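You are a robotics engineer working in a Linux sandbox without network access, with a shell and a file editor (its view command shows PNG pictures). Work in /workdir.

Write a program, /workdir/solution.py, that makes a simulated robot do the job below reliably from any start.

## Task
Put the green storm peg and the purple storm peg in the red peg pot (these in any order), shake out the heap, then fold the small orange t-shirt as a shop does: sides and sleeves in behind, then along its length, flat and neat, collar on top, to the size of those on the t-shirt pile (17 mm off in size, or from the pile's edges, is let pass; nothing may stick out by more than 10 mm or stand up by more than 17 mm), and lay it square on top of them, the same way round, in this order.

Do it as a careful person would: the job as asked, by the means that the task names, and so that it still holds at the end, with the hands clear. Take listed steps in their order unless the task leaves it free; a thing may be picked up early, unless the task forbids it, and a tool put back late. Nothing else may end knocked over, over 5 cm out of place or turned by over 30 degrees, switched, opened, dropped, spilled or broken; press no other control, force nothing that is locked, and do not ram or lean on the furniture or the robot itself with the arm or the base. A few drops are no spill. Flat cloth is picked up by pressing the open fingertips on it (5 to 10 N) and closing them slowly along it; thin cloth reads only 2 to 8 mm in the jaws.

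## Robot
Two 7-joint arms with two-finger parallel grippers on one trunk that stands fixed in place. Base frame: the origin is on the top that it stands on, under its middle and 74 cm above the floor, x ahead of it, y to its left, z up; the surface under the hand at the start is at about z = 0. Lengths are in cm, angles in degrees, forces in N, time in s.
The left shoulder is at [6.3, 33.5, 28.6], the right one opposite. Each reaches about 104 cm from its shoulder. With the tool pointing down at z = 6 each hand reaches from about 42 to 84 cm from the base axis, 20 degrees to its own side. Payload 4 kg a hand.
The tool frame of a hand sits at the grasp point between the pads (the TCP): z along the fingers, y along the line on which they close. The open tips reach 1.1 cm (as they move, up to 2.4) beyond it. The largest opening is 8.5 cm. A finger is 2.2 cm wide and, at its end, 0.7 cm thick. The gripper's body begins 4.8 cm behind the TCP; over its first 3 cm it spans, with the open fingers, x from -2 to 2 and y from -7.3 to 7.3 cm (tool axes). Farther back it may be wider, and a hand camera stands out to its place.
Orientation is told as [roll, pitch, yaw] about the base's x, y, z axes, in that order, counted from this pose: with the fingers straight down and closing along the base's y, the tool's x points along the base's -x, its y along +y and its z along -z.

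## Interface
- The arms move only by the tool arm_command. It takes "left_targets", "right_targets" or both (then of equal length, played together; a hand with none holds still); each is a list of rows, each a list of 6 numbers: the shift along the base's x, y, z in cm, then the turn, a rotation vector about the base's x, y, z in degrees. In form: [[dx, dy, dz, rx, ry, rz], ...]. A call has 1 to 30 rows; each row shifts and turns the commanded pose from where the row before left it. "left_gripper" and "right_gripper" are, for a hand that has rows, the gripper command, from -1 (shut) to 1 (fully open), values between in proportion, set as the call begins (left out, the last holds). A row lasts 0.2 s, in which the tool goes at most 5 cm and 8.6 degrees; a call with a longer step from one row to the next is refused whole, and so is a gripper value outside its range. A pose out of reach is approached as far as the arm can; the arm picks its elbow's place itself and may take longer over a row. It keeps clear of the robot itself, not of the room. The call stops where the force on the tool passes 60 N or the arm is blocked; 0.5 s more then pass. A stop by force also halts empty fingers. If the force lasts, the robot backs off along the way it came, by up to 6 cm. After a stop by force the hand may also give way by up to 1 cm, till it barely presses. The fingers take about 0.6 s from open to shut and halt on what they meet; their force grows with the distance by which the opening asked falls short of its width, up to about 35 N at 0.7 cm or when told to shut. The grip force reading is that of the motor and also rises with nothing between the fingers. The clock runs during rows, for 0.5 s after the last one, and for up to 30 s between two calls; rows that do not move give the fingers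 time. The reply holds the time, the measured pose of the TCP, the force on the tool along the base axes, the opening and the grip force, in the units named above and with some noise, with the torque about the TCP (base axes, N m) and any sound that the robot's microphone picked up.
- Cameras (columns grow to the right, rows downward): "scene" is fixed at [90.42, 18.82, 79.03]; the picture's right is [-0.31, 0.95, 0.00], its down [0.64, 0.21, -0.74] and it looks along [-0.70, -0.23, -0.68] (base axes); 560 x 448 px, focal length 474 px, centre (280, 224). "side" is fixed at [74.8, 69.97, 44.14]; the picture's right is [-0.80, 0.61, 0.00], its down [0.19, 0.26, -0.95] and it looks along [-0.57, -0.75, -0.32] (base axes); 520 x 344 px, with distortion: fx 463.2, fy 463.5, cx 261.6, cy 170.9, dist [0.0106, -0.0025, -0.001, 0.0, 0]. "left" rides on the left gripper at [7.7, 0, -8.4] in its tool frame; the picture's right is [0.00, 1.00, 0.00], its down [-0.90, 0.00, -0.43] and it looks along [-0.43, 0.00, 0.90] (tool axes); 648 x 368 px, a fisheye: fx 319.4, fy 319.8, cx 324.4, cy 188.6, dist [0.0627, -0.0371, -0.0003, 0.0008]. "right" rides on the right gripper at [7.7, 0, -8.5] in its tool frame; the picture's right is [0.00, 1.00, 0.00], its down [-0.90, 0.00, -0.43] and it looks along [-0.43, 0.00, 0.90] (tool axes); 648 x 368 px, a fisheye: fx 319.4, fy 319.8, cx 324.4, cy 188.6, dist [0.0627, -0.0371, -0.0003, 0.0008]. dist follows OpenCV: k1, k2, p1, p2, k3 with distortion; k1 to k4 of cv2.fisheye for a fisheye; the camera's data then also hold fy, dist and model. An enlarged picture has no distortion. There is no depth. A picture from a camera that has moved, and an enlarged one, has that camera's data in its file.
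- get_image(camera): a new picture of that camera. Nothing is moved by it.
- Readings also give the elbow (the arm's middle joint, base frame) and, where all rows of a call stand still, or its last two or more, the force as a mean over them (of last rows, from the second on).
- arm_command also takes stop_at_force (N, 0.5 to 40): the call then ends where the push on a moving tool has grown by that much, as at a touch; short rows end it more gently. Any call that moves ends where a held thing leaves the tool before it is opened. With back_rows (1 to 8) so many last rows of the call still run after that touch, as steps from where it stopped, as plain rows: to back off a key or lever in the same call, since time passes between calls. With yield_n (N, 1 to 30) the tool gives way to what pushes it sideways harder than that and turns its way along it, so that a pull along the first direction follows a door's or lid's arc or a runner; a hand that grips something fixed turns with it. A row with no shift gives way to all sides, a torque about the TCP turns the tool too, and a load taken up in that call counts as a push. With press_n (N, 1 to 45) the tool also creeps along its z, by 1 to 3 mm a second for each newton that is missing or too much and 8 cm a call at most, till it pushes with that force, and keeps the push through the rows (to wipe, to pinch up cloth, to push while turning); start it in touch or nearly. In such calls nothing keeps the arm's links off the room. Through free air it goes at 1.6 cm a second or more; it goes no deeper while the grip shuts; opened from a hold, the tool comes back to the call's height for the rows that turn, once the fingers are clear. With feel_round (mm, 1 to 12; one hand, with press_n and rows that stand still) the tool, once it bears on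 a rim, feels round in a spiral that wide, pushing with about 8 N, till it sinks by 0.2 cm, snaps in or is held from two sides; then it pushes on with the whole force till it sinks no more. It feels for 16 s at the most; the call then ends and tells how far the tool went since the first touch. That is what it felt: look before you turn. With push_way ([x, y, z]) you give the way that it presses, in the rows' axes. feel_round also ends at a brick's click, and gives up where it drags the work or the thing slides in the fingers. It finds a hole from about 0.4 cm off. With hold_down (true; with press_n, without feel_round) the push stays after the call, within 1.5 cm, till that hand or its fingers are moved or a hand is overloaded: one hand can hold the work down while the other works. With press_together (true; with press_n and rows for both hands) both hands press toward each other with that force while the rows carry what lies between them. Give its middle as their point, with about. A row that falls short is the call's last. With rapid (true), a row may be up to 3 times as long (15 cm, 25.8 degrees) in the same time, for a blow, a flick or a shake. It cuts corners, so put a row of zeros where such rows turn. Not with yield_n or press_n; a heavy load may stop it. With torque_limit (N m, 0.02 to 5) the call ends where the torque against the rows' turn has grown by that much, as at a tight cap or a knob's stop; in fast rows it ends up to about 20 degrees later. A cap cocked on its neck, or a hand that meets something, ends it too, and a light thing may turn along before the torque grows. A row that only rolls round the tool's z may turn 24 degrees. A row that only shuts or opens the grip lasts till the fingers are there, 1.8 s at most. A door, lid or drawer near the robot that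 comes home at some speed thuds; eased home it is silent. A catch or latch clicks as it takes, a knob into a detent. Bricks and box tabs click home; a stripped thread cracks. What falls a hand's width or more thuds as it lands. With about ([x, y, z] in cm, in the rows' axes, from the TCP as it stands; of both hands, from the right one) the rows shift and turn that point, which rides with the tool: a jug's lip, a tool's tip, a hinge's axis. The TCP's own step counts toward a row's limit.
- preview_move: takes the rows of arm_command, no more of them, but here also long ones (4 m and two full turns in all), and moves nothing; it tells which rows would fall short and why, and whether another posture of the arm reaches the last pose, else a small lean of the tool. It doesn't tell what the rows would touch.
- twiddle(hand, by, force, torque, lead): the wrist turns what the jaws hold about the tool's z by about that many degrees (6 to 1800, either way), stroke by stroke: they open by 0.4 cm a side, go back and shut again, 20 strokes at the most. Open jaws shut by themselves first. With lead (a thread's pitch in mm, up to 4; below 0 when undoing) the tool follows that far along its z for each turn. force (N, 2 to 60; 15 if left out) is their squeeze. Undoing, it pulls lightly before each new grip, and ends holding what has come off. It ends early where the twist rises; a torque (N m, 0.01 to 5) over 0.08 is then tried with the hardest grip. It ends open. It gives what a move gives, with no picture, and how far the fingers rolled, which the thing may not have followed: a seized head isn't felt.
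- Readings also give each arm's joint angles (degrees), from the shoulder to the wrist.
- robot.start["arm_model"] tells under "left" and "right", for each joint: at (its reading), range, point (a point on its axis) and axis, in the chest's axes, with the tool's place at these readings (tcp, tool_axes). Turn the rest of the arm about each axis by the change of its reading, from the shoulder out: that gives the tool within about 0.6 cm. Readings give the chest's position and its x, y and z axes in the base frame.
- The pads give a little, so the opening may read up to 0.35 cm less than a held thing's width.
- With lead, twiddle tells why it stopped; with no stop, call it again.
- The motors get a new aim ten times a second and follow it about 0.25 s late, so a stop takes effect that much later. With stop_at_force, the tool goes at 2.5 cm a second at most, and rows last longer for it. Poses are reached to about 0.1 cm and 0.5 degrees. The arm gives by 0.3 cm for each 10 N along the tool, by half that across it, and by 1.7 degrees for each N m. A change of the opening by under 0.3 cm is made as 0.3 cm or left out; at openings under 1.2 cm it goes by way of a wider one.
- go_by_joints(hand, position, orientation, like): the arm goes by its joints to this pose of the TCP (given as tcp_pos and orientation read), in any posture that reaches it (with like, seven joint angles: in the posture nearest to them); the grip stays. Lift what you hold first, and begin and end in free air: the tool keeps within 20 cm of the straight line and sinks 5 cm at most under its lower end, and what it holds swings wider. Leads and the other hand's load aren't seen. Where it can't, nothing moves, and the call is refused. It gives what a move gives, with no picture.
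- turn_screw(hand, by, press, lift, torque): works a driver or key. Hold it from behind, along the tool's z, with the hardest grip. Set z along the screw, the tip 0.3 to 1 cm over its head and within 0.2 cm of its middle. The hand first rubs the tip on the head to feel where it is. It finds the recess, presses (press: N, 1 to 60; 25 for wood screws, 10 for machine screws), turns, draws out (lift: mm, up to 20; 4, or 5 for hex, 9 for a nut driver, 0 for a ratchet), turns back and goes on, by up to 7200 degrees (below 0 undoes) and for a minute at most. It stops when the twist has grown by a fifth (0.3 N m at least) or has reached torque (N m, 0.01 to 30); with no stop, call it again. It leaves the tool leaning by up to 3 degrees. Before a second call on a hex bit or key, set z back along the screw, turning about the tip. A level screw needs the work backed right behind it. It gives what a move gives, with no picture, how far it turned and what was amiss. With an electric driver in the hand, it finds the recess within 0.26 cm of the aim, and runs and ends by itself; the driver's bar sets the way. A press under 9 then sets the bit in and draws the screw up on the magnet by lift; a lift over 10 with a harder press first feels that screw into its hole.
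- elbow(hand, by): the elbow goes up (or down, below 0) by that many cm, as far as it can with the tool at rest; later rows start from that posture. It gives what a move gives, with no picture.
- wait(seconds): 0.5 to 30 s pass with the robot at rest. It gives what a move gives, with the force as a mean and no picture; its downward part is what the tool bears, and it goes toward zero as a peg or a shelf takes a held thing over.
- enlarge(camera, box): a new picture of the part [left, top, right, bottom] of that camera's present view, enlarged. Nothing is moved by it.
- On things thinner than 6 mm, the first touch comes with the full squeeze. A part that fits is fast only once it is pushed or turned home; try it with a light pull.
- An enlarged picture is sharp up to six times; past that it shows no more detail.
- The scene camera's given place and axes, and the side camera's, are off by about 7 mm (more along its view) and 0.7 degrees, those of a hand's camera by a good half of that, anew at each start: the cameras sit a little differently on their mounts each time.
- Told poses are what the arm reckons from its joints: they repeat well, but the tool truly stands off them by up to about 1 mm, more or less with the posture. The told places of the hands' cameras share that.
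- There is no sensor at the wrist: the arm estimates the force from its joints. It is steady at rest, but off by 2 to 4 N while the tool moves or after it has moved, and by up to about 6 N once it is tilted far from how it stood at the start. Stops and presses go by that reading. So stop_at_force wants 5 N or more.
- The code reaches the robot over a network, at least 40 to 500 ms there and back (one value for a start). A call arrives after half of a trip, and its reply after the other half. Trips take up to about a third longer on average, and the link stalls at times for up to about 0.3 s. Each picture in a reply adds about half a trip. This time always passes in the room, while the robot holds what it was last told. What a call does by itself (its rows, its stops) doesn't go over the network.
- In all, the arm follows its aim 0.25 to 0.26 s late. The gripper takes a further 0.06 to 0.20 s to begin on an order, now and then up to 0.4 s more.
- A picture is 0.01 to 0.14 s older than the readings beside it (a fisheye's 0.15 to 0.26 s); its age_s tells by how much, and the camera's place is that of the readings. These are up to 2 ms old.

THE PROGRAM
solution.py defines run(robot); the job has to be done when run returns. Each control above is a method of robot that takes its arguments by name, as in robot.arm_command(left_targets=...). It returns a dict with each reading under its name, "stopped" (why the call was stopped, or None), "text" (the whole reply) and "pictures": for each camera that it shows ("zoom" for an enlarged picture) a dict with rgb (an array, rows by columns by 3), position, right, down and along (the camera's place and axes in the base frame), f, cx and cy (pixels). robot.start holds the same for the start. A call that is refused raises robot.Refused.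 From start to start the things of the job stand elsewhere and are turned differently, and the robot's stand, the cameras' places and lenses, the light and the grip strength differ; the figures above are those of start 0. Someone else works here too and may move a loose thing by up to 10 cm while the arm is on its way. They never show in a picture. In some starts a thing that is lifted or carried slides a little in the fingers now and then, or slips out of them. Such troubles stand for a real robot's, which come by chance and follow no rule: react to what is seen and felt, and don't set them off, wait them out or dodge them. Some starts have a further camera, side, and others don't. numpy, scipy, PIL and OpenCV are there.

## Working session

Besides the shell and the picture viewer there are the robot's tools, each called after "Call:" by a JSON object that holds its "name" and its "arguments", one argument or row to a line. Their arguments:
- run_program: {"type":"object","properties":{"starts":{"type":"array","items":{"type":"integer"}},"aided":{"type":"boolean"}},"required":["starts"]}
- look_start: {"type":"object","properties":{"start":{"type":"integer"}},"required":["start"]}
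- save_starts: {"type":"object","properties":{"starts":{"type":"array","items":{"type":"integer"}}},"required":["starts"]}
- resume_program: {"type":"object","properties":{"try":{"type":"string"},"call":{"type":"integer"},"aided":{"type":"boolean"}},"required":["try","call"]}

Start 0 reads:
time_s: 0.0
left_tcp_pos: [45.73, 4.89, 37.54]
left_orientation: [0.0, 0.0, -0.1]
left_wrist_force: [0.0, 0.0, 0.0]
left_wrist_torque: [0.0, 0.0, 0.0]
left_grip_width: 8.52
left_grasp_force: 0.1
left_joint angles: [30.5, 24.6, -8.2, 62.8, 3.4, 92.8, 142.3]
left_elbow: [21.31, 24.6, 66.89]
right_tcp_pos: [47.08, -27.23, 35.02]
right_orientation: [0.0, -0.1, 0.0]
right_wrist_force: [0.0, 0.0, 0.0]
right_wrist_torque: [0.0, 0.0, 0.0]
right_grip_width: 8.52
right_grasp_force: 0.1
right_joint angles: [-37.7, 33.9, -81.8, 80.6, 33.7, 93.3, 139.8]
right_elbow: [23.51, -47.89, 63.88]
chest position: [0.0, -0.0, 28.57]
chest axes: [[1.0, -0.0004, 0.0], [0.0004, 1.0, 0.0], [0.0, 0.0, 1.0]]
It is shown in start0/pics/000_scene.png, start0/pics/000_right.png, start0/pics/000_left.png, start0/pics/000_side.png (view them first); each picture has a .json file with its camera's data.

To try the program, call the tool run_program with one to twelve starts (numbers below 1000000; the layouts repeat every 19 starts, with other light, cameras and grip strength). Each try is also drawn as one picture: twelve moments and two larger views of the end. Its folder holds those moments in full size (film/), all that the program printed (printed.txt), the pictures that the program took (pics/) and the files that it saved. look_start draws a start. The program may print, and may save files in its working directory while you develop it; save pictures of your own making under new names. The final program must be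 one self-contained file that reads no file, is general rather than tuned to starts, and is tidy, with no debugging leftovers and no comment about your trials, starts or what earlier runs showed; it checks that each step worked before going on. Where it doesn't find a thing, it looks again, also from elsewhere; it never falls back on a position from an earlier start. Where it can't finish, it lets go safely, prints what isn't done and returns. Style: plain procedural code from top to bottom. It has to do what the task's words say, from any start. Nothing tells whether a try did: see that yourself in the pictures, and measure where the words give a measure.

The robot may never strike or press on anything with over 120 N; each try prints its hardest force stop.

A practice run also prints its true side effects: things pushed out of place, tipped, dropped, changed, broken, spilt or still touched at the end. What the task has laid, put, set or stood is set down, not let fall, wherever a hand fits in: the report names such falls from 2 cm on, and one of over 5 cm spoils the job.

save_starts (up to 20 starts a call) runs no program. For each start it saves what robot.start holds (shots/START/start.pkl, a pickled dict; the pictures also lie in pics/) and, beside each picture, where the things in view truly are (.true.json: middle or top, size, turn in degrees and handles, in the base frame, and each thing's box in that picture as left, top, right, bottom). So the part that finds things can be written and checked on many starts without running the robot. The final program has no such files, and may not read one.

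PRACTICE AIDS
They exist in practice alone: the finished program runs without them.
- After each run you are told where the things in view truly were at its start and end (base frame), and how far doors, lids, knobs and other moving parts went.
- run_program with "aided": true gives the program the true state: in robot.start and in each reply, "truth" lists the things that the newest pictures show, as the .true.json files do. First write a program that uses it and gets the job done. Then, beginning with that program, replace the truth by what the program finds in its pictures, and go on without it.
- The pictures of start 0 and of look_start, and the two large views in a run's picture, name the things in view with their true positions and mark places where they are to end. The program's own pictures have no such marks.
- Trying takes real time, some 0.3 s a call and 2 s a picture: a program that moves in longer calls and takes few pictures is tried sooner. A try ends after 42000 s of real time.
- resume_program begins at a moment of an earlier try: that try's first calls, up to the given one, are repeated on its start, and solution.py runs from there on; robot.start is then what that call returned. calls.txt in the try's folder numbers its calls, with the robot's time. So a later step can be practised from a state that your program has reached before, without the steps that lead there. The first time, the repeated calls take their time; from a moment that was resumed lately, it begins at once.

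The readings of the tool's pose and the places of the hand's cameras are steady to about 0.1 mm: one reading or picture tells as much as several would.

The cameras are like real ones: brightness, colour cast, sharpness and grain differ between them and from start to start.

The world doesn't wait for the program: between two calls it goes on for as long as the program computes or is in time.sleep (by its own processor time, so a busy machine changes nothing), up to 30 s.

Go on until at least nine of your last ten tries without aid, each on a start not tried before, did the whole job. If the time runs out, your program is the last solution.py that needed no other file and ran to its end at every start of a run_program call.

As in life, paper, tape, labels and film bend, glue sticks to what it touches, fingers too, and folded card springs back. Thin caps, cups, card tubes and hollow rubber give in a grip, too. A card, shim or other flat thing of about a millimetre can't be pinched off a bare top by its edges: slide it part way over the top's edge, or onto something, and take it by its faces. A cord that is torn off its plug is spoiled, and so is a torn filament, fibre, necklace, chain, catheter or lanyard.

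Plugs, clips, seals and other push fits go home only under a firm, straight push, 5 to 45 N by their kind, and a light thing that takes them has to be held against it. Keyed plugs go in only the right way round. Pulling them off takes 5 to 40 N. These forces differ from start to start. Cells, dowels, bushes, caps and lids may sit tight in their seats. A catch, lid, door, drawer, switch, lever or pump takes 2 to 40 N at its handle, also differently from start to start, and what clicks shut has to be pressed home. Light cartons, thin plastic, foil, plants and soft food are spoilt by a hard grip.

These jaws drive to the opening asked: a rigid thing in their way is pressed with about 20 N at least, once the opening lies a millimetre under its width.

```bash
cd /workdir; ls -laR . | head -50; cat start0/pics/*.json; nproc; free -g; python3 -c "import cv2, scipy, numpy; print(cv2.__version__, scipy.__version__, numpy.__version__)"; pip list 2>/dev/null
```

```text
.:
total 16
drwxr-xr-x  4 agent agent 4096 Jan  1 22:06 .
drwxr-xr-x 22 root  root  4096 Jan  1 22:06 ..
drwxr-xr-x  2 agent agent 4096 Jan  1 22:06 pics
drwxr-xr-x  3 agent agent 4096 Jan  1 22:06 start0

./pics:
total 8
drwxr-xr-x 2 agent agent 4096 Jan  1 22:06 .
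drwxr-xr-x 4 agent agent 4096 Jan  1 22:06 ..

./start0:
total 12
drwxr-xr-x 3 agent agent 4096 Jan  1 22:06 .
drwxr-xr-x 4 agent agent 4096 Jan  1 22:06 ..
drwxr-xr-x 2 agent agent 4096 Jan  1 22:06 pics

./start0/pics:
total 1328
drwxr-xr-x 2 agent agent   4096 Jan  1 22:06 .
drwxr-xr-x 3 agent agent   4096 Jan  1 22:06 ..
-rw-r--r-- 1 agent agent    270 Jan  1  1970 000_left.json
-rw-r--r-- 1 agent agent 338089 Jan  1  1970 000_left.png
-rw-r--r-- 1 agent agent    271 Jan  1  1970 000_right.json
-rw-r--r-- 1 agent agent 329662 Jan  1  1970 000_right.png
-rw-r--r-- 1 agent agent    192 Jan  1  1970 000_scene.json
-rw-r--r-- 1 agent agent 421716 Jan  1  1970 000_scene.png
-rw-r--r-- 1 agent agent    268 Jan  1  1970 000_side.json
-rw-r--r-- 1 agent agent 241448 Jan  1  1970 000_side.png
{"position": [38.03, 4.93, 45.79], "right": [0.0013, 1.0, -0.0009], "down": [0.9027, -0.0008, 0.4304], "along": [0.4304, -0.0014, -0.9027], "f": 319.4, "cx": 324.4, "cy": 188.6, "fy": 319.8, "dist": [0.0627, -0.0371, -0.0003, 0.0008], "model": "fisheye", "age_s": 0.171}{"position": [39.43, -27.23, 43.37], "right": [0.0003, 1.0, -0.0019], "down": [0.9025, 0.0006, 0.4308], "along": [0.4308, -0.0019, -0.9025], "f": 319.4, "cx": 324.4, "cy": 188.6, "fy": 319.8, "dist": [0.0627, -0.0371, -0.0003, 0.0008], "model": "fisheye", "age_s": 0.231}{"position": [90.42, 18.82, 79.03], "right": [-0.3098, 0.9508, 0.0], "down": [0.6446, 0.21, -0.7351], "along": [-0.6989, -0.2277, -0.678], "f": 473.6, "cx": 280.0, "cy": 224.0, "age_s": 0.092}{"position": [74.8, 69.97, 44.14], "right": [-0.796, 0.6054, 0.0], "down": [0.1944, 0.2556, -0.9471], "along": [-0.5733, -0.7538, -0.3211], "f": 463.2, "cx": 261.6, "cy": 170.9, "fy": 463.5, "dist": [0.0106, -0.0025, -0.001, 0.0, 0], "model": "radial", "age_s": 0.068}2
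               total        used        free      shared  buff/cache   available
Mem:               3           0           3           0           0           3
Swap:              0           0           0
4.12.0 1.16.1 2.3.5
```

View /workdir/start0/pics/000_scene.png

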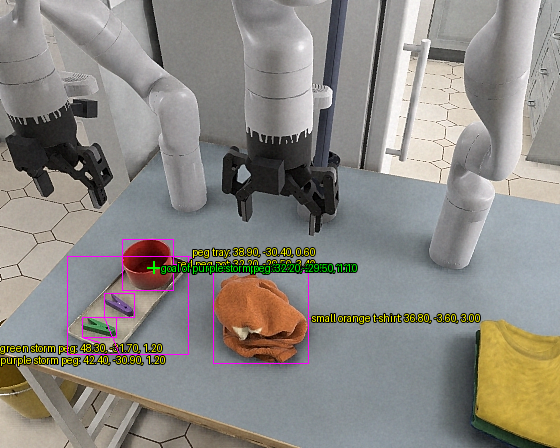

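View /workdir/start0/pics/000_right.png

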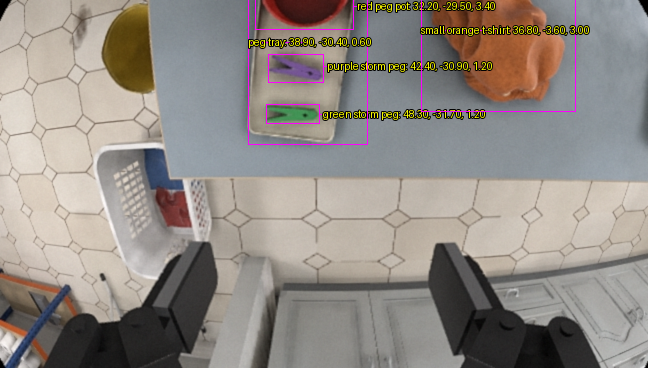

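View /workdir/start0/pics/000_left.png

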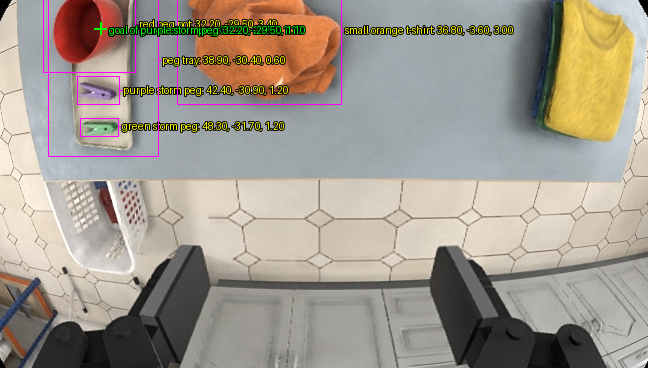

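View /workdir/start0/pics/000_side.png

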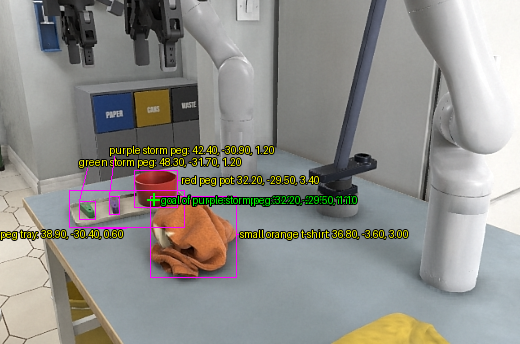

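Call:
{"name": "save_starts", "arguments": {
  "starts": [0,1,2,3,4,5,6,7,8,9,10,11,12,13,14,15,16,17,18]
}}

```text
shots/0: start.pkl, pics/000_scene.true.json, pics/000_right.true.json, pics/000_left.true.json, pics/000_side.true.json
shots/1: start.pkl, pics/000_scene.true.json, pics/000_right.true.json, pics/000_left.true.json, pics/000_side.true.json
shots/2: start.pkl, pics/000_scene.true.json, pics/000_right.true.json, pics/000_left.true.json, pics/000_side.true.json
shots/3: start.pkl, pics/000_scene.true.json, pics/000_right.true.json, pics/000_left.true.json, pics/000_side.true.json
shots/4: start.pkl, pics/000_scene.true.json, pics/000_right.true.json, pics/000_left.true.json, pics/000_side.true.json
shots/5: start.pkl, pics/000_scene.true.json, pics/000_right.true.json, pics/000_left.true.json, pics/000_side.true.json
shots/6: start.pkl, pics/000_scene.true.json, pics/000_right.true.json, pics/000_left.true.json, pics/000_side.true.json
shots/7: start.pkl, pics/000_scene.true.json, pics/000_right.true.json, pics/000_left.true.json, pics/000_side.true.json
shots/8: start.pkl, pics/000_scene.true.json, pics/000_right.true.json, pics/000_left.true.json, pics/000_side.true.json
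shots/9: start.pkl, pics/000_scene.true.json, pics/000_right.true.json, pics/000_left.true.json, pics/000_side.true.json
shots/10: start.pkl, pics/000_scene.true.json, pics/000_right.true.json, pics/000_left.true.json, pics/000_side.true.json
shots/11: start.pkl, pics/000_scene.true.json, pics/000_right.true.json, pics/000_left.true.json, pics/000_side.true.json
shots/12: start.pkl, pics/000_scene.true.json, pics/000_right.true.json, pics/000_left.true.json, pics/000_side.true.json
shots/13: start.pkl, pics/000_scene.true.json, pics/000_right.true.json, pics/000_left.true.json, pics/000_side.true.json
shots/14: start.pkl, pics/000_scene.true.json, pics/000_right.true.json, pics/000_left.true.json, pics/000_side.true.json
shots/15: start.pkl, pics/000_scene.true.json, pics/000_right.true.json, pics/000_left.true.json, pics/000_side.true.json
shots/16: start.pkl, pics/000_scene.true.json, pics/000_right.true.json, pics/000_left.true.json, pics/000_side.true.json
shots/17: start.pkl, pics/000_scene.true.json, pics/000_right.true.json, pics/000_left.true.json, pics/000_side.true.json
shots/18: start.pkl, pics/000_scene.true.json, pics/000_right.true.json, pics/000_left.true.json, pics/000_side.true.json
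```

```bash
cd /workdir; ls shots/0 shots/0/pics; cat shots/0/pics/000_scene.true.json; echo; cat shots/0/pics/000_left.true.json; echo; python3 -c "
import pickle, numpy as np
s=pickle.load(open('shots/0/start.pkl','rb'))
for k,v in s.items():
    if k=='pictures':
        for c,p in v.items(): print(c,{a:(b.shape if a=='rgb' else b) for a,b in p.items()})
    else: print(k,v)
"
```

```text
shots/0:
pics
start.pkl

shots/0/pics:
000_left.json
000_left.png
000_left.true.json
000_right.json
000_right.png
000_right.true.json
000_scene.json
000_scene.png
000_scene.true.json
000_side.json
000_side.png
000_side.true.json
{"time_s": 0.0, "things": [{"name": "green storm peg", "centre": [48.3, -31.7, 1.2], "size": [7.0, 2.1, 1.6], "yaw": -92.0, "tilt": 0, "foot_top_z": [0.4, 2.0], "box": [82, 317, 116, 337]}, {"name": "red peg pot", "centre": [32.2, -29.5, 3.4], "size": [10.2, 10.2, 6.0], "yaw": 172.0, "tilt": 0, "foot_top_z": [0.4, 6.4], "box": [122, 239, 173, 290]}, {"name": "purple storm peg", "centre": [42.4, -30.9, 1.2], "size": [7.0, 2.1, 1.6], "yaw": -106.0, "tilt": 0, "foot_top_z": [0.4, 2.0], "box": [104, 293, 134, 317]}, {"name": "small orange t-shirt", "centre": [36.8, -3.6, 3.0], "corners": [[35.0, -13.1, 0.3], [45.6, -2.3, 0.9], [36.9, 7.2, 1.1], [25.4, -7.6, 0.8]], "top_z": 9.8, "own_corners": [[36.0, 3.5, 0.2], [36.6, -2.0, 0.1], [26.6, -7.2, 0.1], [44.3, 2.4, 0.1]], "lies_open": 0.2, "neck": [34.1, -12.2, 0.4], "box": [213, 272, 308, 363]}, {"name": "peg tray", "centre": [38.9, -30.4, 0.6], "size": [12.0, 26.0, 1.1], "yaw": 82.0, "tilt": 0, "foot_top_z": [0.0, 1.1], "box": [67, 256, 188, 354]}]}
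{"time_s": 0.0, "things": [{"name": "green storm peg", "centre": [48.3, -31.7, 1.2], "size": [7.0, 2.1, 1.6], "yaw": -92.0, "tilt": 0, "foot_top_z": [0.4, 2.0], "box": [80, 118, 118, 136]}, {"name": "red peg pot", "centre": [32.2, -29.5, 3.4], "size": [10.2, 10.2, 6.0], "yaw": 172.0, "tilt": 0, "foot_top_z": [0.4, 6.4], "box": [43, -25, 135, 72]}, {"name": "purple storm peg", "centre": [42.4, -30.9, 1.2], "size": [7.0, 2.1, 1.6], "yaw": -106.0, "tilt": 0, "foot_top_z": [0.4, 2.0], "box": [77, 76, 119, 104]}, {"name": "small orange t-shirt", "centre": [36.8, -3.6, 3.0], "corners": [[35.0, -13.1, 0.3], [45.6, -2.3, 0.9], [36.9, 7.2, 1.1], [25.4, -7.6, 0.8]], "top_z": 9.8, "own_corners": [[36.0, 3.5, 0.2], [36.6, -2.0, 0.1], [26.6, -7.2, 0.1], [44.3, 2.4, 0.1]], "lies_open": 0.2, "neck": [34.1, -12.2, 0.4], "box": [177, -48, 341, 104]}, {"name": "peg tray", "centre": [38.9, -30.4, 0.6], "size": [12.0, 26.0, 1.1], "yaw": 82.0, "tilt": 0, "foot_top_z": [0.0, 1.1], "box": [48, -31, 158, 156]}]}
stopped None
text time_s: 0.0
left_tcp_pos: [45.73, 4.89, 37.54]
left_orientation: [0.0, 0.0, -0.1]
left_wrist_force: [0.0, 0.0, 0.0]
left_wrist_torque: [0.0, 0.0, 0.0]
left_grip_width: 8.52
left_grasp_force: 0.1
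left_joint angles: [30.5, 24.6, -8.2, 62.8, 3.4, 92.8, 142.3]
left_elbow: [21.31, 24.6, 66.89]
right_tcp_pos: [47.08, -27.23, 35.02]
right_orientation: [0.0, -0.1, 0.0]
right_wrist_force: [0.0, 0.0, 0.0]
right_wrist_torque: [0.0, 0.0, 0.0]
right_grip_width: 8.52
right_grasp_force: 0.1
right_joint angles: [-37.7, 33.9, -81.8, 80.6, 33.7, 93.3, 139.8]
right_elbow: [23.51, -47.89, 63.88]
chest position: [0.0, -0.0, 28.57]
chest axes: [[1.0, -0.0004, 0.0], [0.0004, 1.0, 0.0], [0.0, 0.0, 1.0]]
time_s 0.0
left_tcp_pos [45.73, 4.89, 37.54]
left_orientation [0.0, 0.0, -0.1]
left_wrist_force [0.0, 0.0, 0.0]
left_wrist_torque [0.0, 0.0, 0.0]
left_grip_width 8.52
left_grasp_force 0.1
left_joint angles [30.5, 24.6, -8.2, 62.8, 3.4, 92.8, 142.3]
left_elbow [21.31, 24.6, 66.89]
right_tcp_pos [47.08, -27.23, 35.02]
right_orientation [0.0, -0.1, 0.0]
right_wrist_force [0.0, 0.0, 0.0]
right_wrist_torque [0.0, 0.0, 0.0]
right_grip_width 8.52
right_grasp_force 0.1
right_joint angles [-37.7, 33.9, -81.8, 80.6, 33.7, 93.3, 139.8]
right_elbow [23.51, -47.89, 63.88]
chest position [0.0, -0.0, 28.57]
chest axes [[1.0, -0.0004, 0.0], [0.0004, 1.0, 0.0], [0.0, 0.0, 1.0]]
scene {'position': array([90.42, 18.82, 79.03]), 'right': array([-0.3098,  0.9508,  0.    ]), 'down': array([ 0.6446,  0.21  , -0.7351]), 'along': array([-0.6989, -0.2277, -0.678 ]), 'f': 473.6, 'cx': 280.0, 'cy': 224.0, 'age_s': 0.092, 'rgb': (448, 560, 3)}
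right {'position': array([ 39.43, -27.23,  43.37]), 'right': array([ 3.0e-04,  1.0e+00, -1.9e-03]), 'down': array([9.025e-01, 6.000e-04, 4.308e-01]), 'along': array([ 0.4308, -0.0019, -0.9025]), 'f': 319.4, 'cx': 324.4, 'cy': 188.6, 'fy': 319.8, 'dist': array([ 0.0627, -0.0371, -0.0003,  0.0008]), 'model': 'fisheye', 'age_s': 0.231, 'rgb': (368, 648, 3)}
left {'position': array([38.03,  4.93, 45.79]), 'right': array([ 1.3e-03,  1.0e+00, -9.0e-04]), 'down': array([ 9.027e-01, -8.000e-04,  4.304e-01]), 'along': array([ 0.4304, -0.0014, -0.9027]), 'f': 319.4, 'cx': 324.4, 'cy': 188.6, 'fy': 319.8, 'dist': array([ 0.0627, -0.0371, -0.0003,  0.0008]), 'model': 'fisheye', 'age_s': 0.171, 'rgb': (368, 648, 3)}
side {'position': array([74.8 , 69.97, 44.14]), 'right': array([-0.796 ,  0.6054,  0.    ]), 'down': array([ 0.1944,  0.2556, -0.9471]), 'along': array([-0.5733, -0.7538, -0.3211]), 'f': 463.2, 'cx': 261.6, 'cy': 170.9, 'fy': 463.5, 'dist': array([ 0.0106, -0.0025, -0.001 ,  0.    ,  0.    ]), 'model': 'radial', 'age_s': 0.068, 'rgb': (344, 520, 3)}
arm_model {'left': {'at': [30.45, 24.57, -8.18, 62.79, 3.41, 92.83, 142.31], 'range': [[-175.0, 175.0], [-126.0, 126.0], [-175.0, 175.0], [2.0, 145.0], [-175.0, 175.0], [-117.0, 117.0], [-175.0, 175.0]], 'point': [[6.0, 33.0, -12.83], [6.27, 33.46, 0.0], [14.14, 29.58, 19.14], [21.29, 24.64, 38.31], [37.36, 11.4, 39.38], [45.72, 4.91, 39.91], [45.71, 4.9, 23.16]], 'axis': [[0.0, 0.0, -1.0], [0.5069, 0.862, 0.0], [0.3585, -0.2108, 0.9094], [0.6132, 0.7877, -0.0591], [0.7899, -0.6112, 0.0497], [0.6119, 0.7909, 0.0002], [0.0005, -0.0001, -1.0]], 'slides': [False, False, False, False, False, False, False], 'tcp': [45.72, 4.9, 8.96], 'tool_axes': [[-1.0, 0.0006, -0.0005], [0.0006, 1.0, -0.0001], [0.0005, -0.0001, -1.0]]}, 'right':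 {'at': [-37.72, 33.91, -81.8, 80.6, 33.65, 93.25, 139.79], 'range': [[-175.0, 175.0], [-126.0, 126.0], [-175.0, 175.0], [2.0, 145.0], [-175.0, 175.0], [-117.0, 117.0], [-175.0, 175.0]], 'point': [[6.0, -33.0, -12.83], [5.67, -33.43, 0.0], [14.57, -41.11, 17.46], [23.49, -47.9, 35.27], [39.01, -34.06, 36.81], [47.07, -27.21, 37.42], [47.08, -27.21, 20.67]], 'axis': [[0.0, 0.0, 1.0], [0.6118, 0.791, 0.0], [-0.4413, 0.3413, -0.8299], [-0.5624, 0.6154, 0.5522], [-0.7619, -0.6452, -0.057], [-0.6462, 0.7632, -0.0012], [-0.001, 0.0008, 1.0]], 'slides': [False, False, False, False, False, False, False], 'tcp': [47.09, -27.22, 6.47], 'tool_axes': [[-1.0, -0.0007, -0.001], [-0.0007, 1.0, -0.0007], [0.001, -0.0008, -1.0]]}}
```

```bash
cd /workdir; mkdir -p v; python3 -c "
import pickle, numpy as np, cv2, json
ims=[]
for i in range(19):
    s=pickle.load(open(f'shots/{i}/start.pkl','rb'))
    im=s['pictures']['scene']['rgb'].copy()
    cv2.putText(im,str(i),(5,30),0,1,(255,0,0),2)
    ims.append(im)
    print(i, list(s['pictures']), im.shape, s['pictures']['scene']['position'], s['pictures']['scene']['f'], s['left_tcp_pos'], s['right_tcp_pos'], s['chest position'] if 'chest position' in s else '')
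ims.append(np.zeros_like(ims[0]))
for k in range(0,20,9):
    sub=ims[k:k+9]
    while len(sub)<9: sub.append(np.zeros_like(ims[0]))
    M=np.vstack([np.hstack(sub[r*3:r*3+3]) for r in range(3)])
    cv2.imwrite(f'v/scenes{k}.png',M[:,:,::-1])
"
```

```text
0 ['scene', 'right', 'left', 'side'] (448, 560, 3) [90.42 18.82 79.03] 473.6 [45.73, 4.89, 37.54] [47.08, -27.23, 35.02] [0.0, -0.0, 28.57]
1 ['scene', 'right', 'left', 'side'] (448, 560, 3) [77.88 21.54 79.25] 454.7 [36.28, 9.94, 35.25] [46.71, -27.82, 31.77] [-0.0, 0.01, 28.59]
2 ['scene', 'right', 'left', 'side'] (448, 560, 3) [96.4  -2.7  63.75] 517.3 [44.09, 13.13, 30.01] [40.25, -22.21, 36.26] [0.02, 0.0, 28.56]
3 ['scene', 'right', 'left', 'side'] (448, 560, 3) [107.82  39.13 102.22] 615.4 [43.94, 13.6, 31.83] [48.92, -23.77, 32.14] [0.01, -0.01, 28.57]
4 ['scene', 'right', 'left', 'side'] (448, 560, 3) [103.41  54.87  95.6 ] 615.4 [45.96, 1.26, 37.56] [48.97, -44.04, 28.08] [0.02, -0.01, 28.58]
5 ['scene', 'right', 'left', 'side'] (448, 560, 3) [127.58   8.21  80.88] 615.4 [43.06, 16.03, 34.3] [46.37, -28.39, 33.66] [-0.0, -0.0, 28.58]
6 ['scene', 'right', 'left', 'side'] (448, 560, 3) [ 95.29 -12.21  82.18] 449.5 [54.28, 2.39, 30.19] [48.11, -48.45, 28.22] [-0.01, 0.0, 28.57]
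7 ['scene', 'right', 'left', 'side'] (448, 560, 3) [92.29 -2.13 73.05] 489.2 [43.24, 15.61, 28.4] [46.23, -28.61, 36.11] [-0.01, -0.01, 28.58]
8 ['scene', 'right', 'left', 'side'] (448, 560, 3) [ 92.69 -12.45  65.13] 543.5 [44.77, 10.8, 31.0] [39.42, -23.7, 37.51] [0.02, 0.01, 28.57]
9 ['scene', 'right', 'left', 'side'] (448, 560, 3) [41.68 72.67 69.04] 581.1 [44.52, 11.52, 28.06] [45.54, -29.6, 33.83] [-0.01, 0.02, 28.57]
10 ['scene', 'right', 'left', 'side'] (448, 560, 3) [ 95.44 -26.27  80.63] 486.8 [45.78, 4.05, 37.47] [51.12, -50.05, 29.29] [0.01, 0.01, 28.59]
11 ['scene', 'right', 'left', 'side'] (448, 560, 3) [61.84 63.68 58.83] 564.5 [45.28, 8.3, 27.54] [46.22, -28.66, 29.66] [0.01, 0.01, 28.58]
12 ['scene', 'right', 'left', 'side'] (448, 560, 3) [94.19 30.24 66.43] 458.3 [45.76, 4.45, 37.52] [46.71, -39.18, 30.13] [0.01, 0.01, 28.56]
13 ['scene', 'right', 'left', 'side'] (448, 560, 3) [ 84.1  -21.53  75.65] 584.0 [44.9, 10.04, 28.34] [46.54, -28.07, 35.28] [-0.01, -0.01, 28.58]
14 ['scene', 'right', 'left', 'side'] (448, 560, 3) [107.48  -7.89  63.44] 544.4 [54.28, -1.89, 28.47] [41.09, -35.63, 32.82] [0.0, -0.01, 28.58]
15 ['scene', 'right', 'left', 'side'] (448, 560, 3) [ 81.07 -58.57 105.49] 609.6 [42.87, 16.47, 31.99] [42.66, -17.02, 27.13] [-0.01, -0.01, 28.57]
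16 ['scene', 'right', 'left', 'side'] (448, 560, 3) [87.33 12.   74.76] 520.8 [44.44, 11.74, 31.96] [41.75, -19.26, 36.54] [0.0, 0.01, 28.59]
17 ['scene', 'right', 'left', 'side'] (448, 560, 3) [82.16 43.18 67.79] 567.8 [36.14, 10.52, 35.53] [47.17, -26.98, 27.13] [-0.02, -0.0, 28.57]
18 ['scene', 'right', 'left', 'side'] (448, 560, 3) [79.95  8.89 84.08] 481.7 [45.23, 8.4, 36.11] [42.42, -33.96, 29.94] [-0.01, -0.0, 28.57]
```

View /workdir/v/scenes0.png

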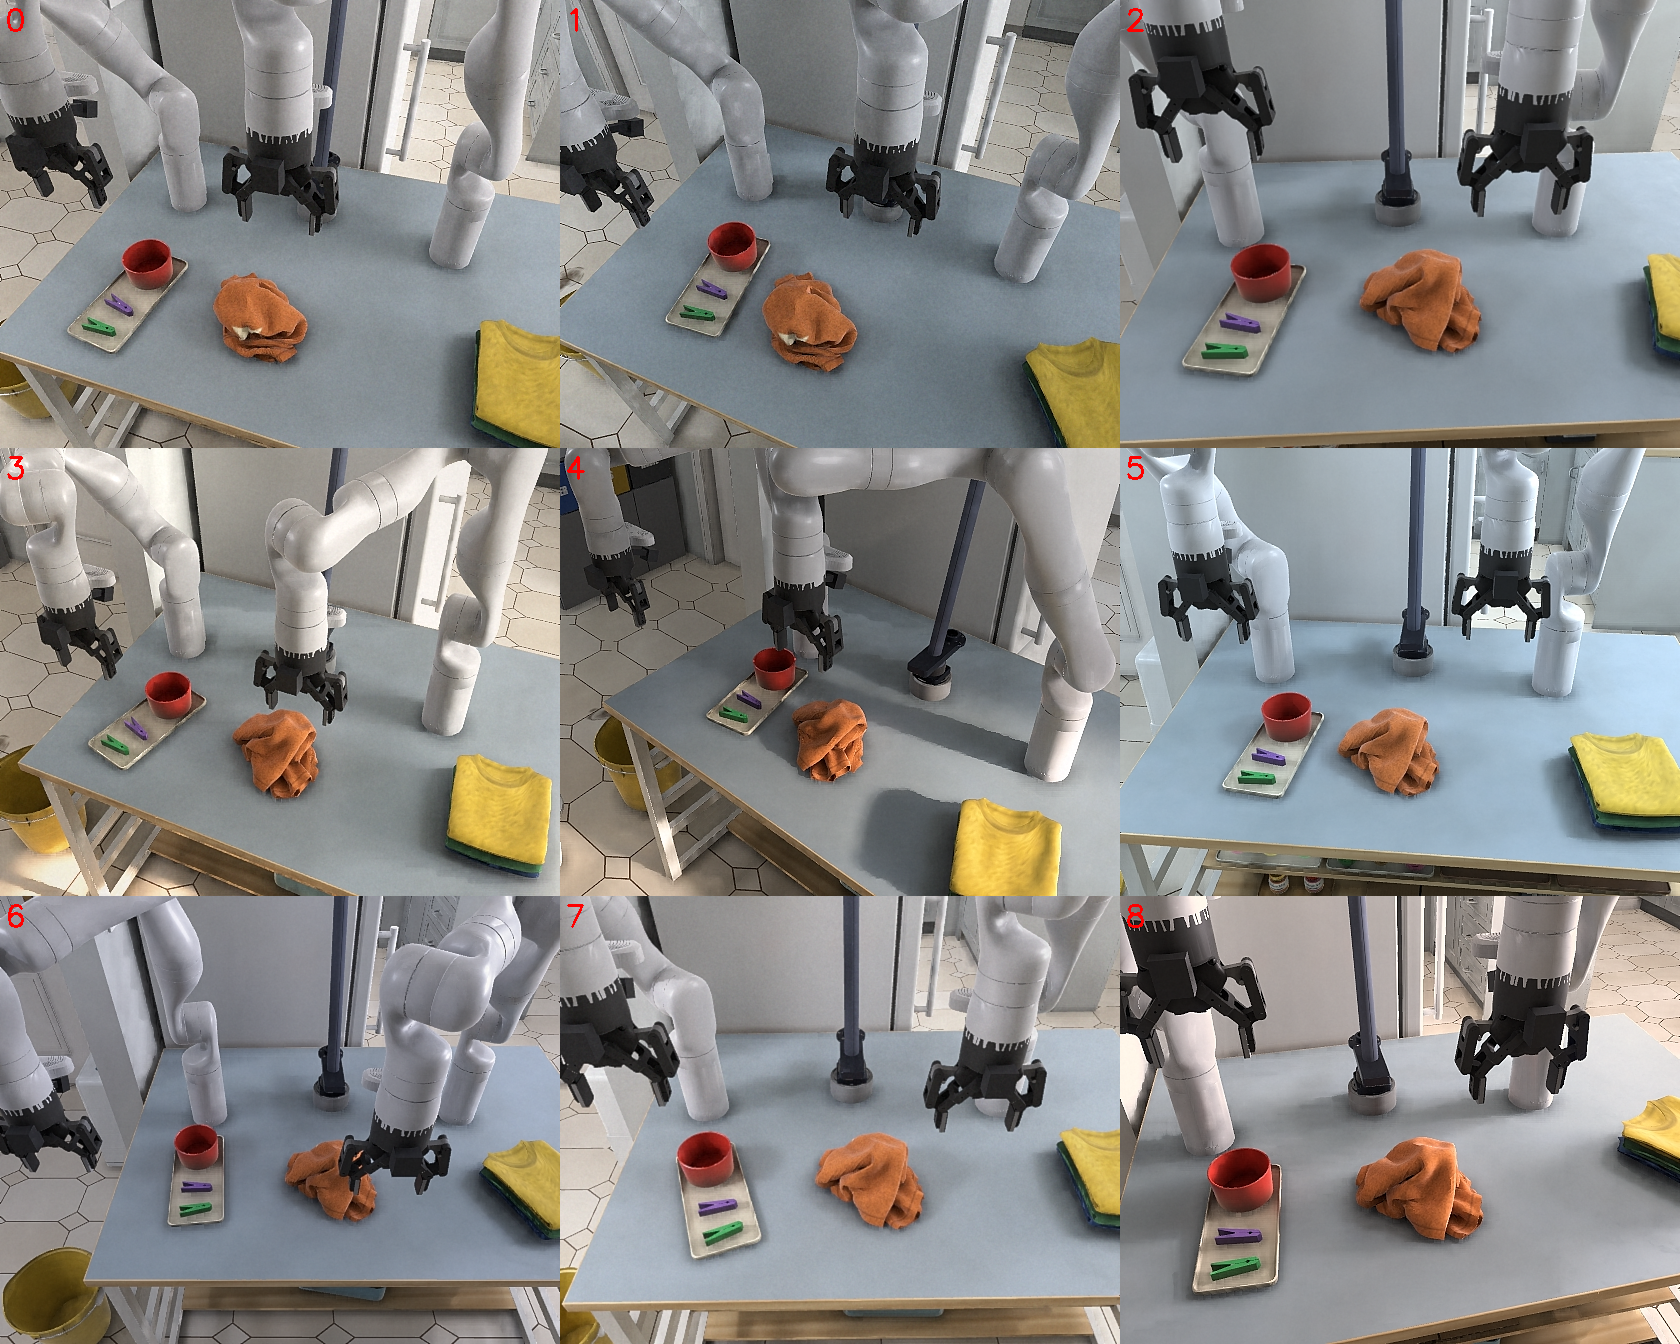

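View /workdir/v/scenes9.png

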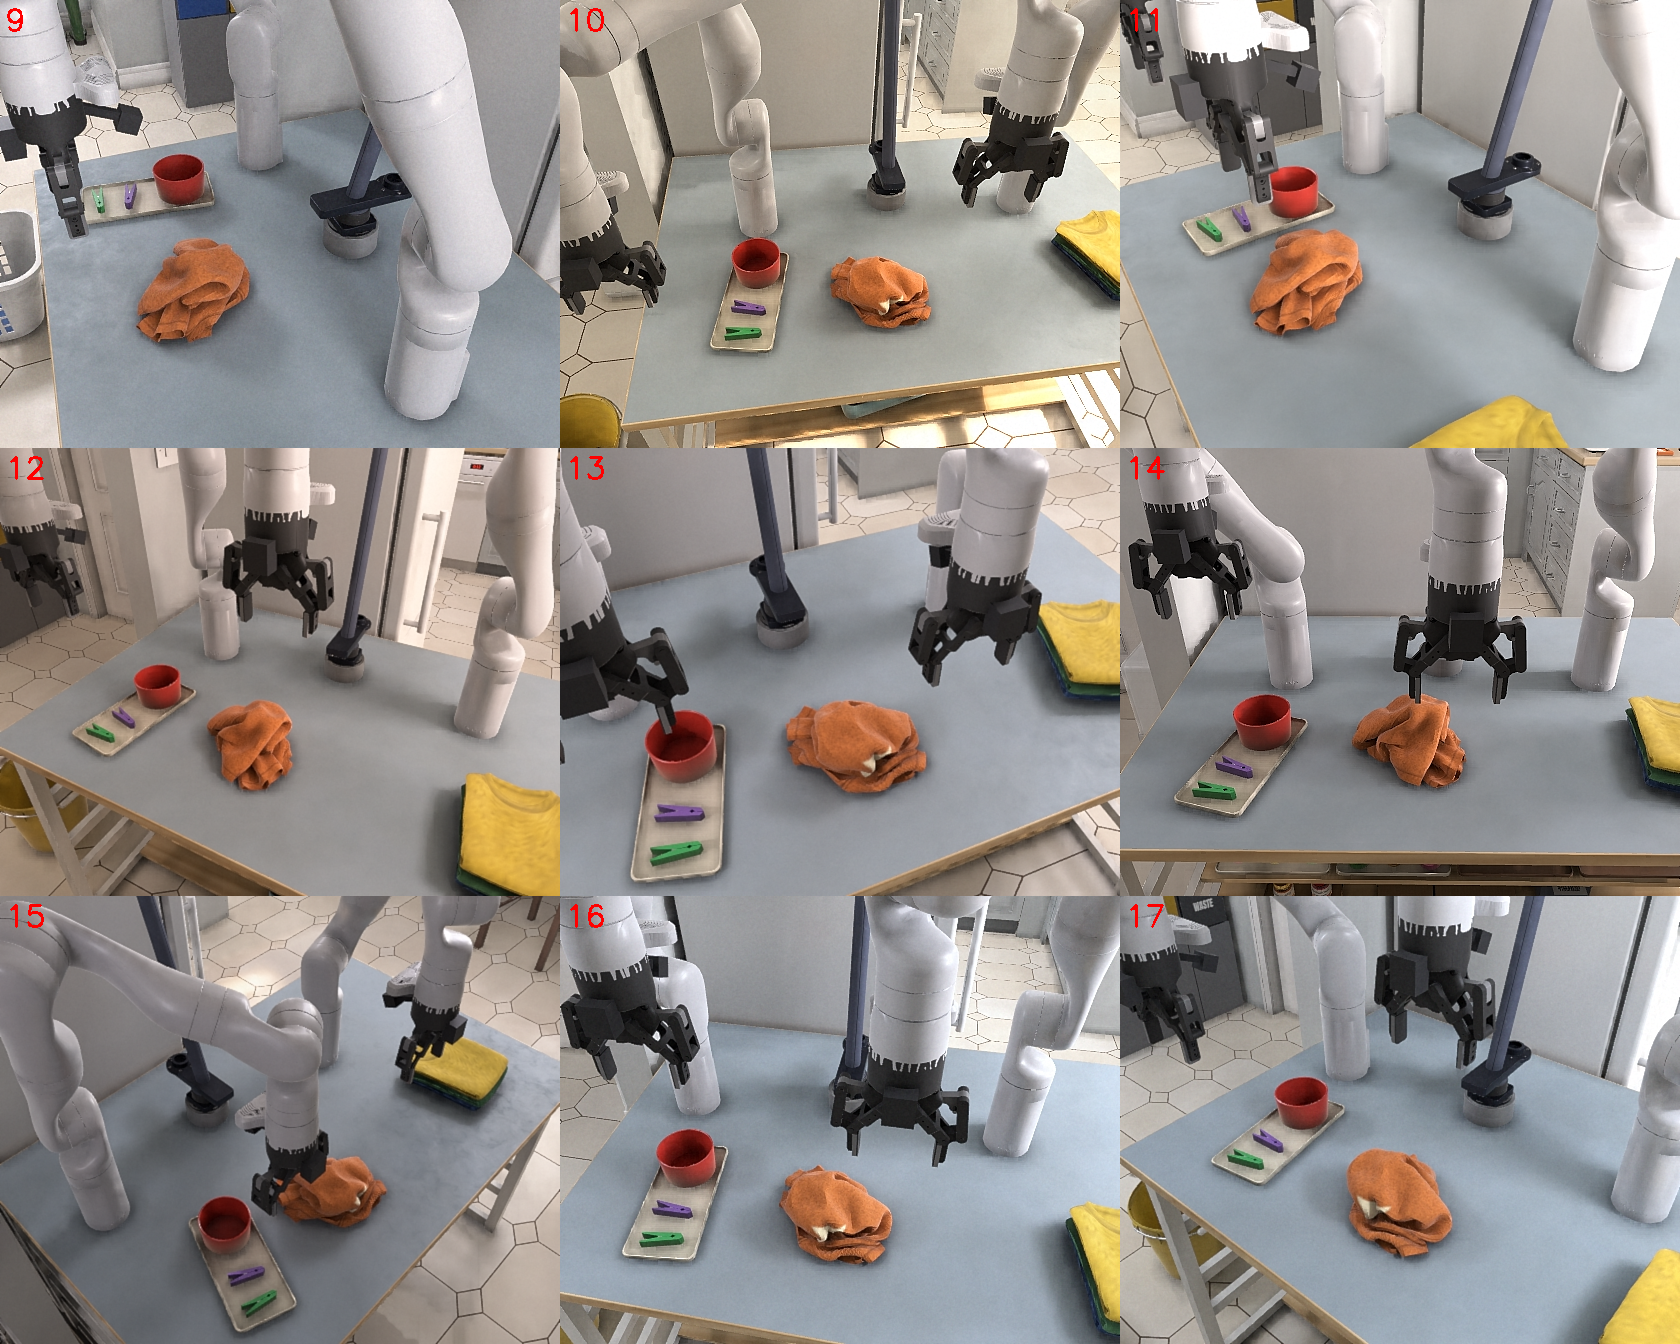

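```bash
cd /workdir; python3 -c "
import json,glob
for i in range(19):
    T={}
    for f in glob.glob(f'shots/{i}/pics/*.true.json'):
        for t in json.load(open(f))['things']: T[t['name']]=t
    print(i)
    for n,t in sorted(T.items()):
        print('   ',n,t.get('centre'),t.get('size'),t.get('yaw'),t.get('top_z',''), t.get('lies_open',''))
"
```

```text
0
    green storm peg [48.3, -31.7, 1.2] [7.0, 2.1, 1.6] -92.0  
    peg tray [38.9, -30.4, 0.6] [12.0, 26.0, 1.1] 82.0  
    purple storm peg [42.4, -30.9, 1.2] [7.0, 2.1, 1.6] -106.0  
    red peg pot [32.2, -29.5, 3.4] [10.2, 10.2, 6.0] 172.0  
    small orange t-shirt [36.8, -3.6, 3.0] None None 9.8 0.2
1
    green storm peg [43.6, -23.9, 1.2] [7.0, 2.1, 1.6] -79.0  
    peg tray [34.2, -24.7, 0.6] [12.0, 26.0, 1.1] 95.0  
    purple storm peg [37.6, -24.4, 1.2] [7.0, 2.1, 1.6] -93.0  
    red peg pot [27.4, -25.3, 3.4] [10.2, 10.2, 6.0] -175.0  
    small orange t-shirt [36.8, -3.6, 3.0] None None 9.8 0.2
2
    folded yellow t-shirt [35.2, 49.3, 5.2] [18.9, 22.9, 2.1] 69.0  
    green storm peg [39.1, -28.3, 1.2] [7.0, 2.1, 1.6] -96.0  
    peg tray [29.8, -26.4, 0.6] [12.0, 26.0, 1.1] 78.0  
    purple storm peg [33.3, -27.1, 1.2] [7.0, 2.1, 1.6] -110.0  
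    red peg pot [23.2, -25.0, 3.4] [10.2, 10.2, 6.0] 168.0  
    small orange t-shirt [29.2, 3.2, 3.0] None None 9.8 0.2
3
    green storm peg [41.9, -29.6, 1.2] [7.0, 2.1, 1.6] -98.0  
    peg tray [32.7, -27.3, 0.6] [12.0, 26.0, 1.1] 76.0  
    purple storm peg [36.1, -28.1, 1.2] [7.0, 2.1, 1.6] -112.0  
    red peg pot [26.1, -25.6, 3.4] [10.2, 10.2, 6.0] 166.0  
    small orange t-shirt [29.2, 3.1, 3.0] None None 9.8 0.2
4
    green storm peg [37.7, -28.4, 1.2] [7.0, 2.1, 1.6] -75.0  
    peg tray [28.3, -29.9, 0.6] [12.0, 26.0, 1.1] 99.0  
    purple storm peg [31.8, -29.3, 1.2] [7.0, 2.1, 1.6] -89.0  
    red peg pot [21.6, -30.9, 3.4] [10.2, 10.2, 6.0] -171.0  
    small orange t-shirt [29.2, -6.9, 3.0] None None 9.8 0.2
5
    folded blue t-shirt [39.1, 42.8, 1.0] [18.9, 22.9, 2.1] 93.0  
    folded green t-shirt [40.4, 42.4, 3.1] [18.9, 22.9, 2.1] 95.0  
    folded yellow t-shirt [39.8, 42.4, 5.2] [18.9, 22.9, 2.1] 94.0  
    green storm peg [44.0, -26.4, 1.2] [7.0, 2.1, 1.6] -91.0  
    peg tray [34.5, -25.2, 0.6] [12.0, 26.0, 1.1] 83.0  
    purple storm peg [38.0, -25.6, 1.2] [7.0, 2.1, 1.6] -105.0  
    red peg pot [27.8, -24.3, 3.4] [10.2, 10.2, 6.0] 173.0  
    small orange t-shirt [34.2, -1.9, 3.0] None None 9.8 0.2
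6
    green storm peg [37.5, -32.2, 1.2] [7.0, 2.1, 1.6] -78.0  
    peg tray [28.0, -33.1, 0.6] [12.0, 26.0, 1.1] 96.0  
    purple storm peg [31.5, -32.8, 1.2] [7.0, 2.1, 1.6] -92.0  
    red peg pot [21.3, -33.8, 3.4] [10.2, 10.2, 6.0] -174.0  
    small orange t-shirt [29.2, -1.8, 3.0] None None 9.8 0.2
7
    folded green t-shirt [31.1, 49.4, 3.1] [18.9, 22.9, 2.1] 89.0  
    folded yellow t-shirt [30.5, 49.5, 5.2] [18.9, 22.9, 2.1] 88.0  
    green storm peg [41.1, -23.4, 1.2] [7.0, 2.1, 1.6] -64.0  
    peg tray [32.1, -26.6, 0.6] [12.0, 26.0, 1.1] 110.0  
    purple storm peg [35.4, -25.4, 1.2] [7.0, 2.1, 1.6] -78.0  
    red peg pot [25.7, -28.9, 3.4] [10.2, 10.2, 6.0] -160.0  
    small orange t-shirt [29.2, 3.1, 3.0] None None 9.8 0.2
8
    green storm peg [39.0, -27.0, 1.2] [7.0, 2.1, 1.6] -87.0  
    peg tray [29.5, -26.4, 0.6] [12.0, 26.0, 1.1] 87.0  
    purple storm peg [33.0, -26.7, 1.2] [7.0, 2.1, 1.6] -101.0  
    red peg pot [22.7, -26.0, 3.4] [10.2, 10.2, 6.0] 177.0  
    small orange t-shirt [29.2, 3.1, 3.0] None None 9.8 0.2
9
    green storm peg [41.4, -28.4, 1.2] [7.0, 2.1, 1.6] -91.0  
    peg tray [31.9, -27.2, 0.6] [12.0, 26.0, 1.1] 83.0  
    purple storm peg [35.4, -27.6, 1.2] [7.0, 2.1, 1.6] -105.0  
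    red peg pot [25.2, -26.3, 3.4] [10.2, 10.2, 6.0] 173.0  
    small orange t-shirt [29.2, 3.1, 3.0] None None 9.8 0.2
10
    green storm peg [38.3, -36.5, 1.2] [7.0, 2.1, 1.6] -95.0  
    peg tray [29.0, -34.7, 0.6] [12.0, 26.0, 1.1] 79.0  
    purple storm peg [32.4, -35.4, 1.2] [7.0, 2.1, 1.6] -109.0  
    red peg pot [22.3, -33.4, 3.4] [10.2, 10.2, 6.0] 169.0  
    small orange t-shirt [31.8, -8.6, 3.0] None None 9.8 0.2
11
    folded green t-shirt [36.4, 42.9, 3.1] [18.9, 22.9, 2.1] 86.0  
    folded yellow t-shirt [35.9, 43.1, 5.2] [18.9, 22.9, 2.1] 85.0  
    green storm peg [43.0, -24.3, 1.2] [7.0, 2.1, 1.6] -82.0  
    peg tray [33.5, -24.6, 0.6] [12.0, 26.0, 1.1] 92.0  
    purple storm peg [37.0, -24.5, 1.2] [7.0, 2.1, 1.6] -96.0  
    red peg pot [26.7, -24.9, 3.4] [10.2, 10.2, 6.0] -178.0  
    small orange t-shirt [34.2, -1.9, 3.0] None None 9.8 0.2
12
    green storm peg [46.5, -36.2, 1.2] [7.0, 2.1, 1.6] -92.0  
    peg tray [37.1, -34.9, 0.6] [12.0, 26.0, 1.1] 82.0  
    purple storm peg [40.6, -35.4, 1.2] [7.0, 2.1, 1.6] -106.0  
    red peg pot [30.4, -34.0, 3.4] [10.2, 10.2, 6.0] 172.0  
    small orange t-shirt [34.2, -6.9, 3.0] None None 9.8 0.2
13
    green storm peg [39.4, -27.9, 1.2] [7.0, 2.1, 1.6] -99.0  
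    peg tray [30.2, -25.4, 0.6] [12.0, 26.0, 1.1] 75.0  
    purple storm peg [33.6, -26.3, 1.2] [7.0, 2.1, 1.6] -113.0  
    red peg pot [23.6, -23.6, 3.4] [10.2, 10.2, 6.0] 165.0  
    small orange t-shirt [31.8, 1.4, 3.0] None None 9.8 0.2
14
    green storm peg [42.5, -38.6, 1.2] [7.0, 2.1, 1.6] -100.0  
    peg tray [33.4, -36.0, 0.6] [12.0, 26.0, 1.1] 74.0  
    purple storm peg [36.7, -36.9, 1.2] [7.0, 2.1, 1.6] -114.0  
    red peg pot [26.8, -34.0, 3.4] [10.2, 10.2, 6.0] 164.0  
    small orange t-shirt [29.2, -6.9, 3.0] None None 9.8 0.2
15
    folded green t-shirt [35.1, 49.5, 3.1] [18.9, 22.9, 2.1] 99.0  
    folded yellow t-shirt [34.5, 49.5, 5.2] [18.9, 22.9, 2.1] 98.0  
    green storm peg [43.2, -25.4, 1.2] [7.0, 2.1, 1.6] -104.0  
    peg tray [34.3, -22.1, 0.6] [12.0, 26.0, 1.1] 70.0  
    purple storm peg [37.5, -23.4, 1.2] [7.0, 2.1, 1.6] -118.0  
    red peg pot [27.9, -19.8, 3.4] [10.2, 10.2, 6.0] 160.0  
    small orange t-shirt [36.8, 1.4, 3.0] None None 9.8 0.2
16
    green storm peg [41.9, -25.1, 1.2] [7.0, 2.1, 1.6] -78.0  
    peg tray [32.4, -26.1, 0.6] [12.0, 26.0, 1.1] 96.0  
    purple storm peg [35.9, -25.7, 1.2] [7.0, 2.1, 1.6] -92.0  
    red peg pot [25.7, -26.9, 3.4] [10.2, 10.2, 6.0] -174.0  
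    small orange t-shirt [31.8, 1.4, 3.0] None None 9.8 0.2
17
    green storm peg [40.3, -25.3, 1.2] [7.0, 2.1, 1.6] -76.0  
    peg tray [30.9, -26.6, 0.6] [12.0, 26.0, 1.1] 98.0  
    purple storm peg [34.4, -26.1, 1.2] [7.0, 2.1, 1.6] -90.0  
    red peg pot [24.2, -27.6, 3.4] [10.2, 10.2, 6.0] -172.0  
    small orange t-shirt [31.8, 1.4, 3.0] None None 9.8 0.2
18
    folded green t-shirt [41.1, 37.3, 3.1] [18.9, 22.9, 2.1] 100.0  
    folded yellow t-shirt [40.5, 37.3, 5.2] [18.9, 22.9, 2.1] 99.0  
    green storm peg [44.8, -28.3, 1.2] [7.0, 2.1, 1.6] -65.0  
    peg tray [35.8, -31.4, 0.6] [12.0, 26.0, 1.1] 109.0  
    purple storm peg [39.1, -30.3, 1.2] [7.0, 2.1, 1.6] -79.0  
    red peg pot [29.3, -33.6, 3.4] [10.2, 10.2, 6.0] -161.0  
    small orange t-shirt [34.2, -6.9, 3.0] None None 9.8 0.2
```

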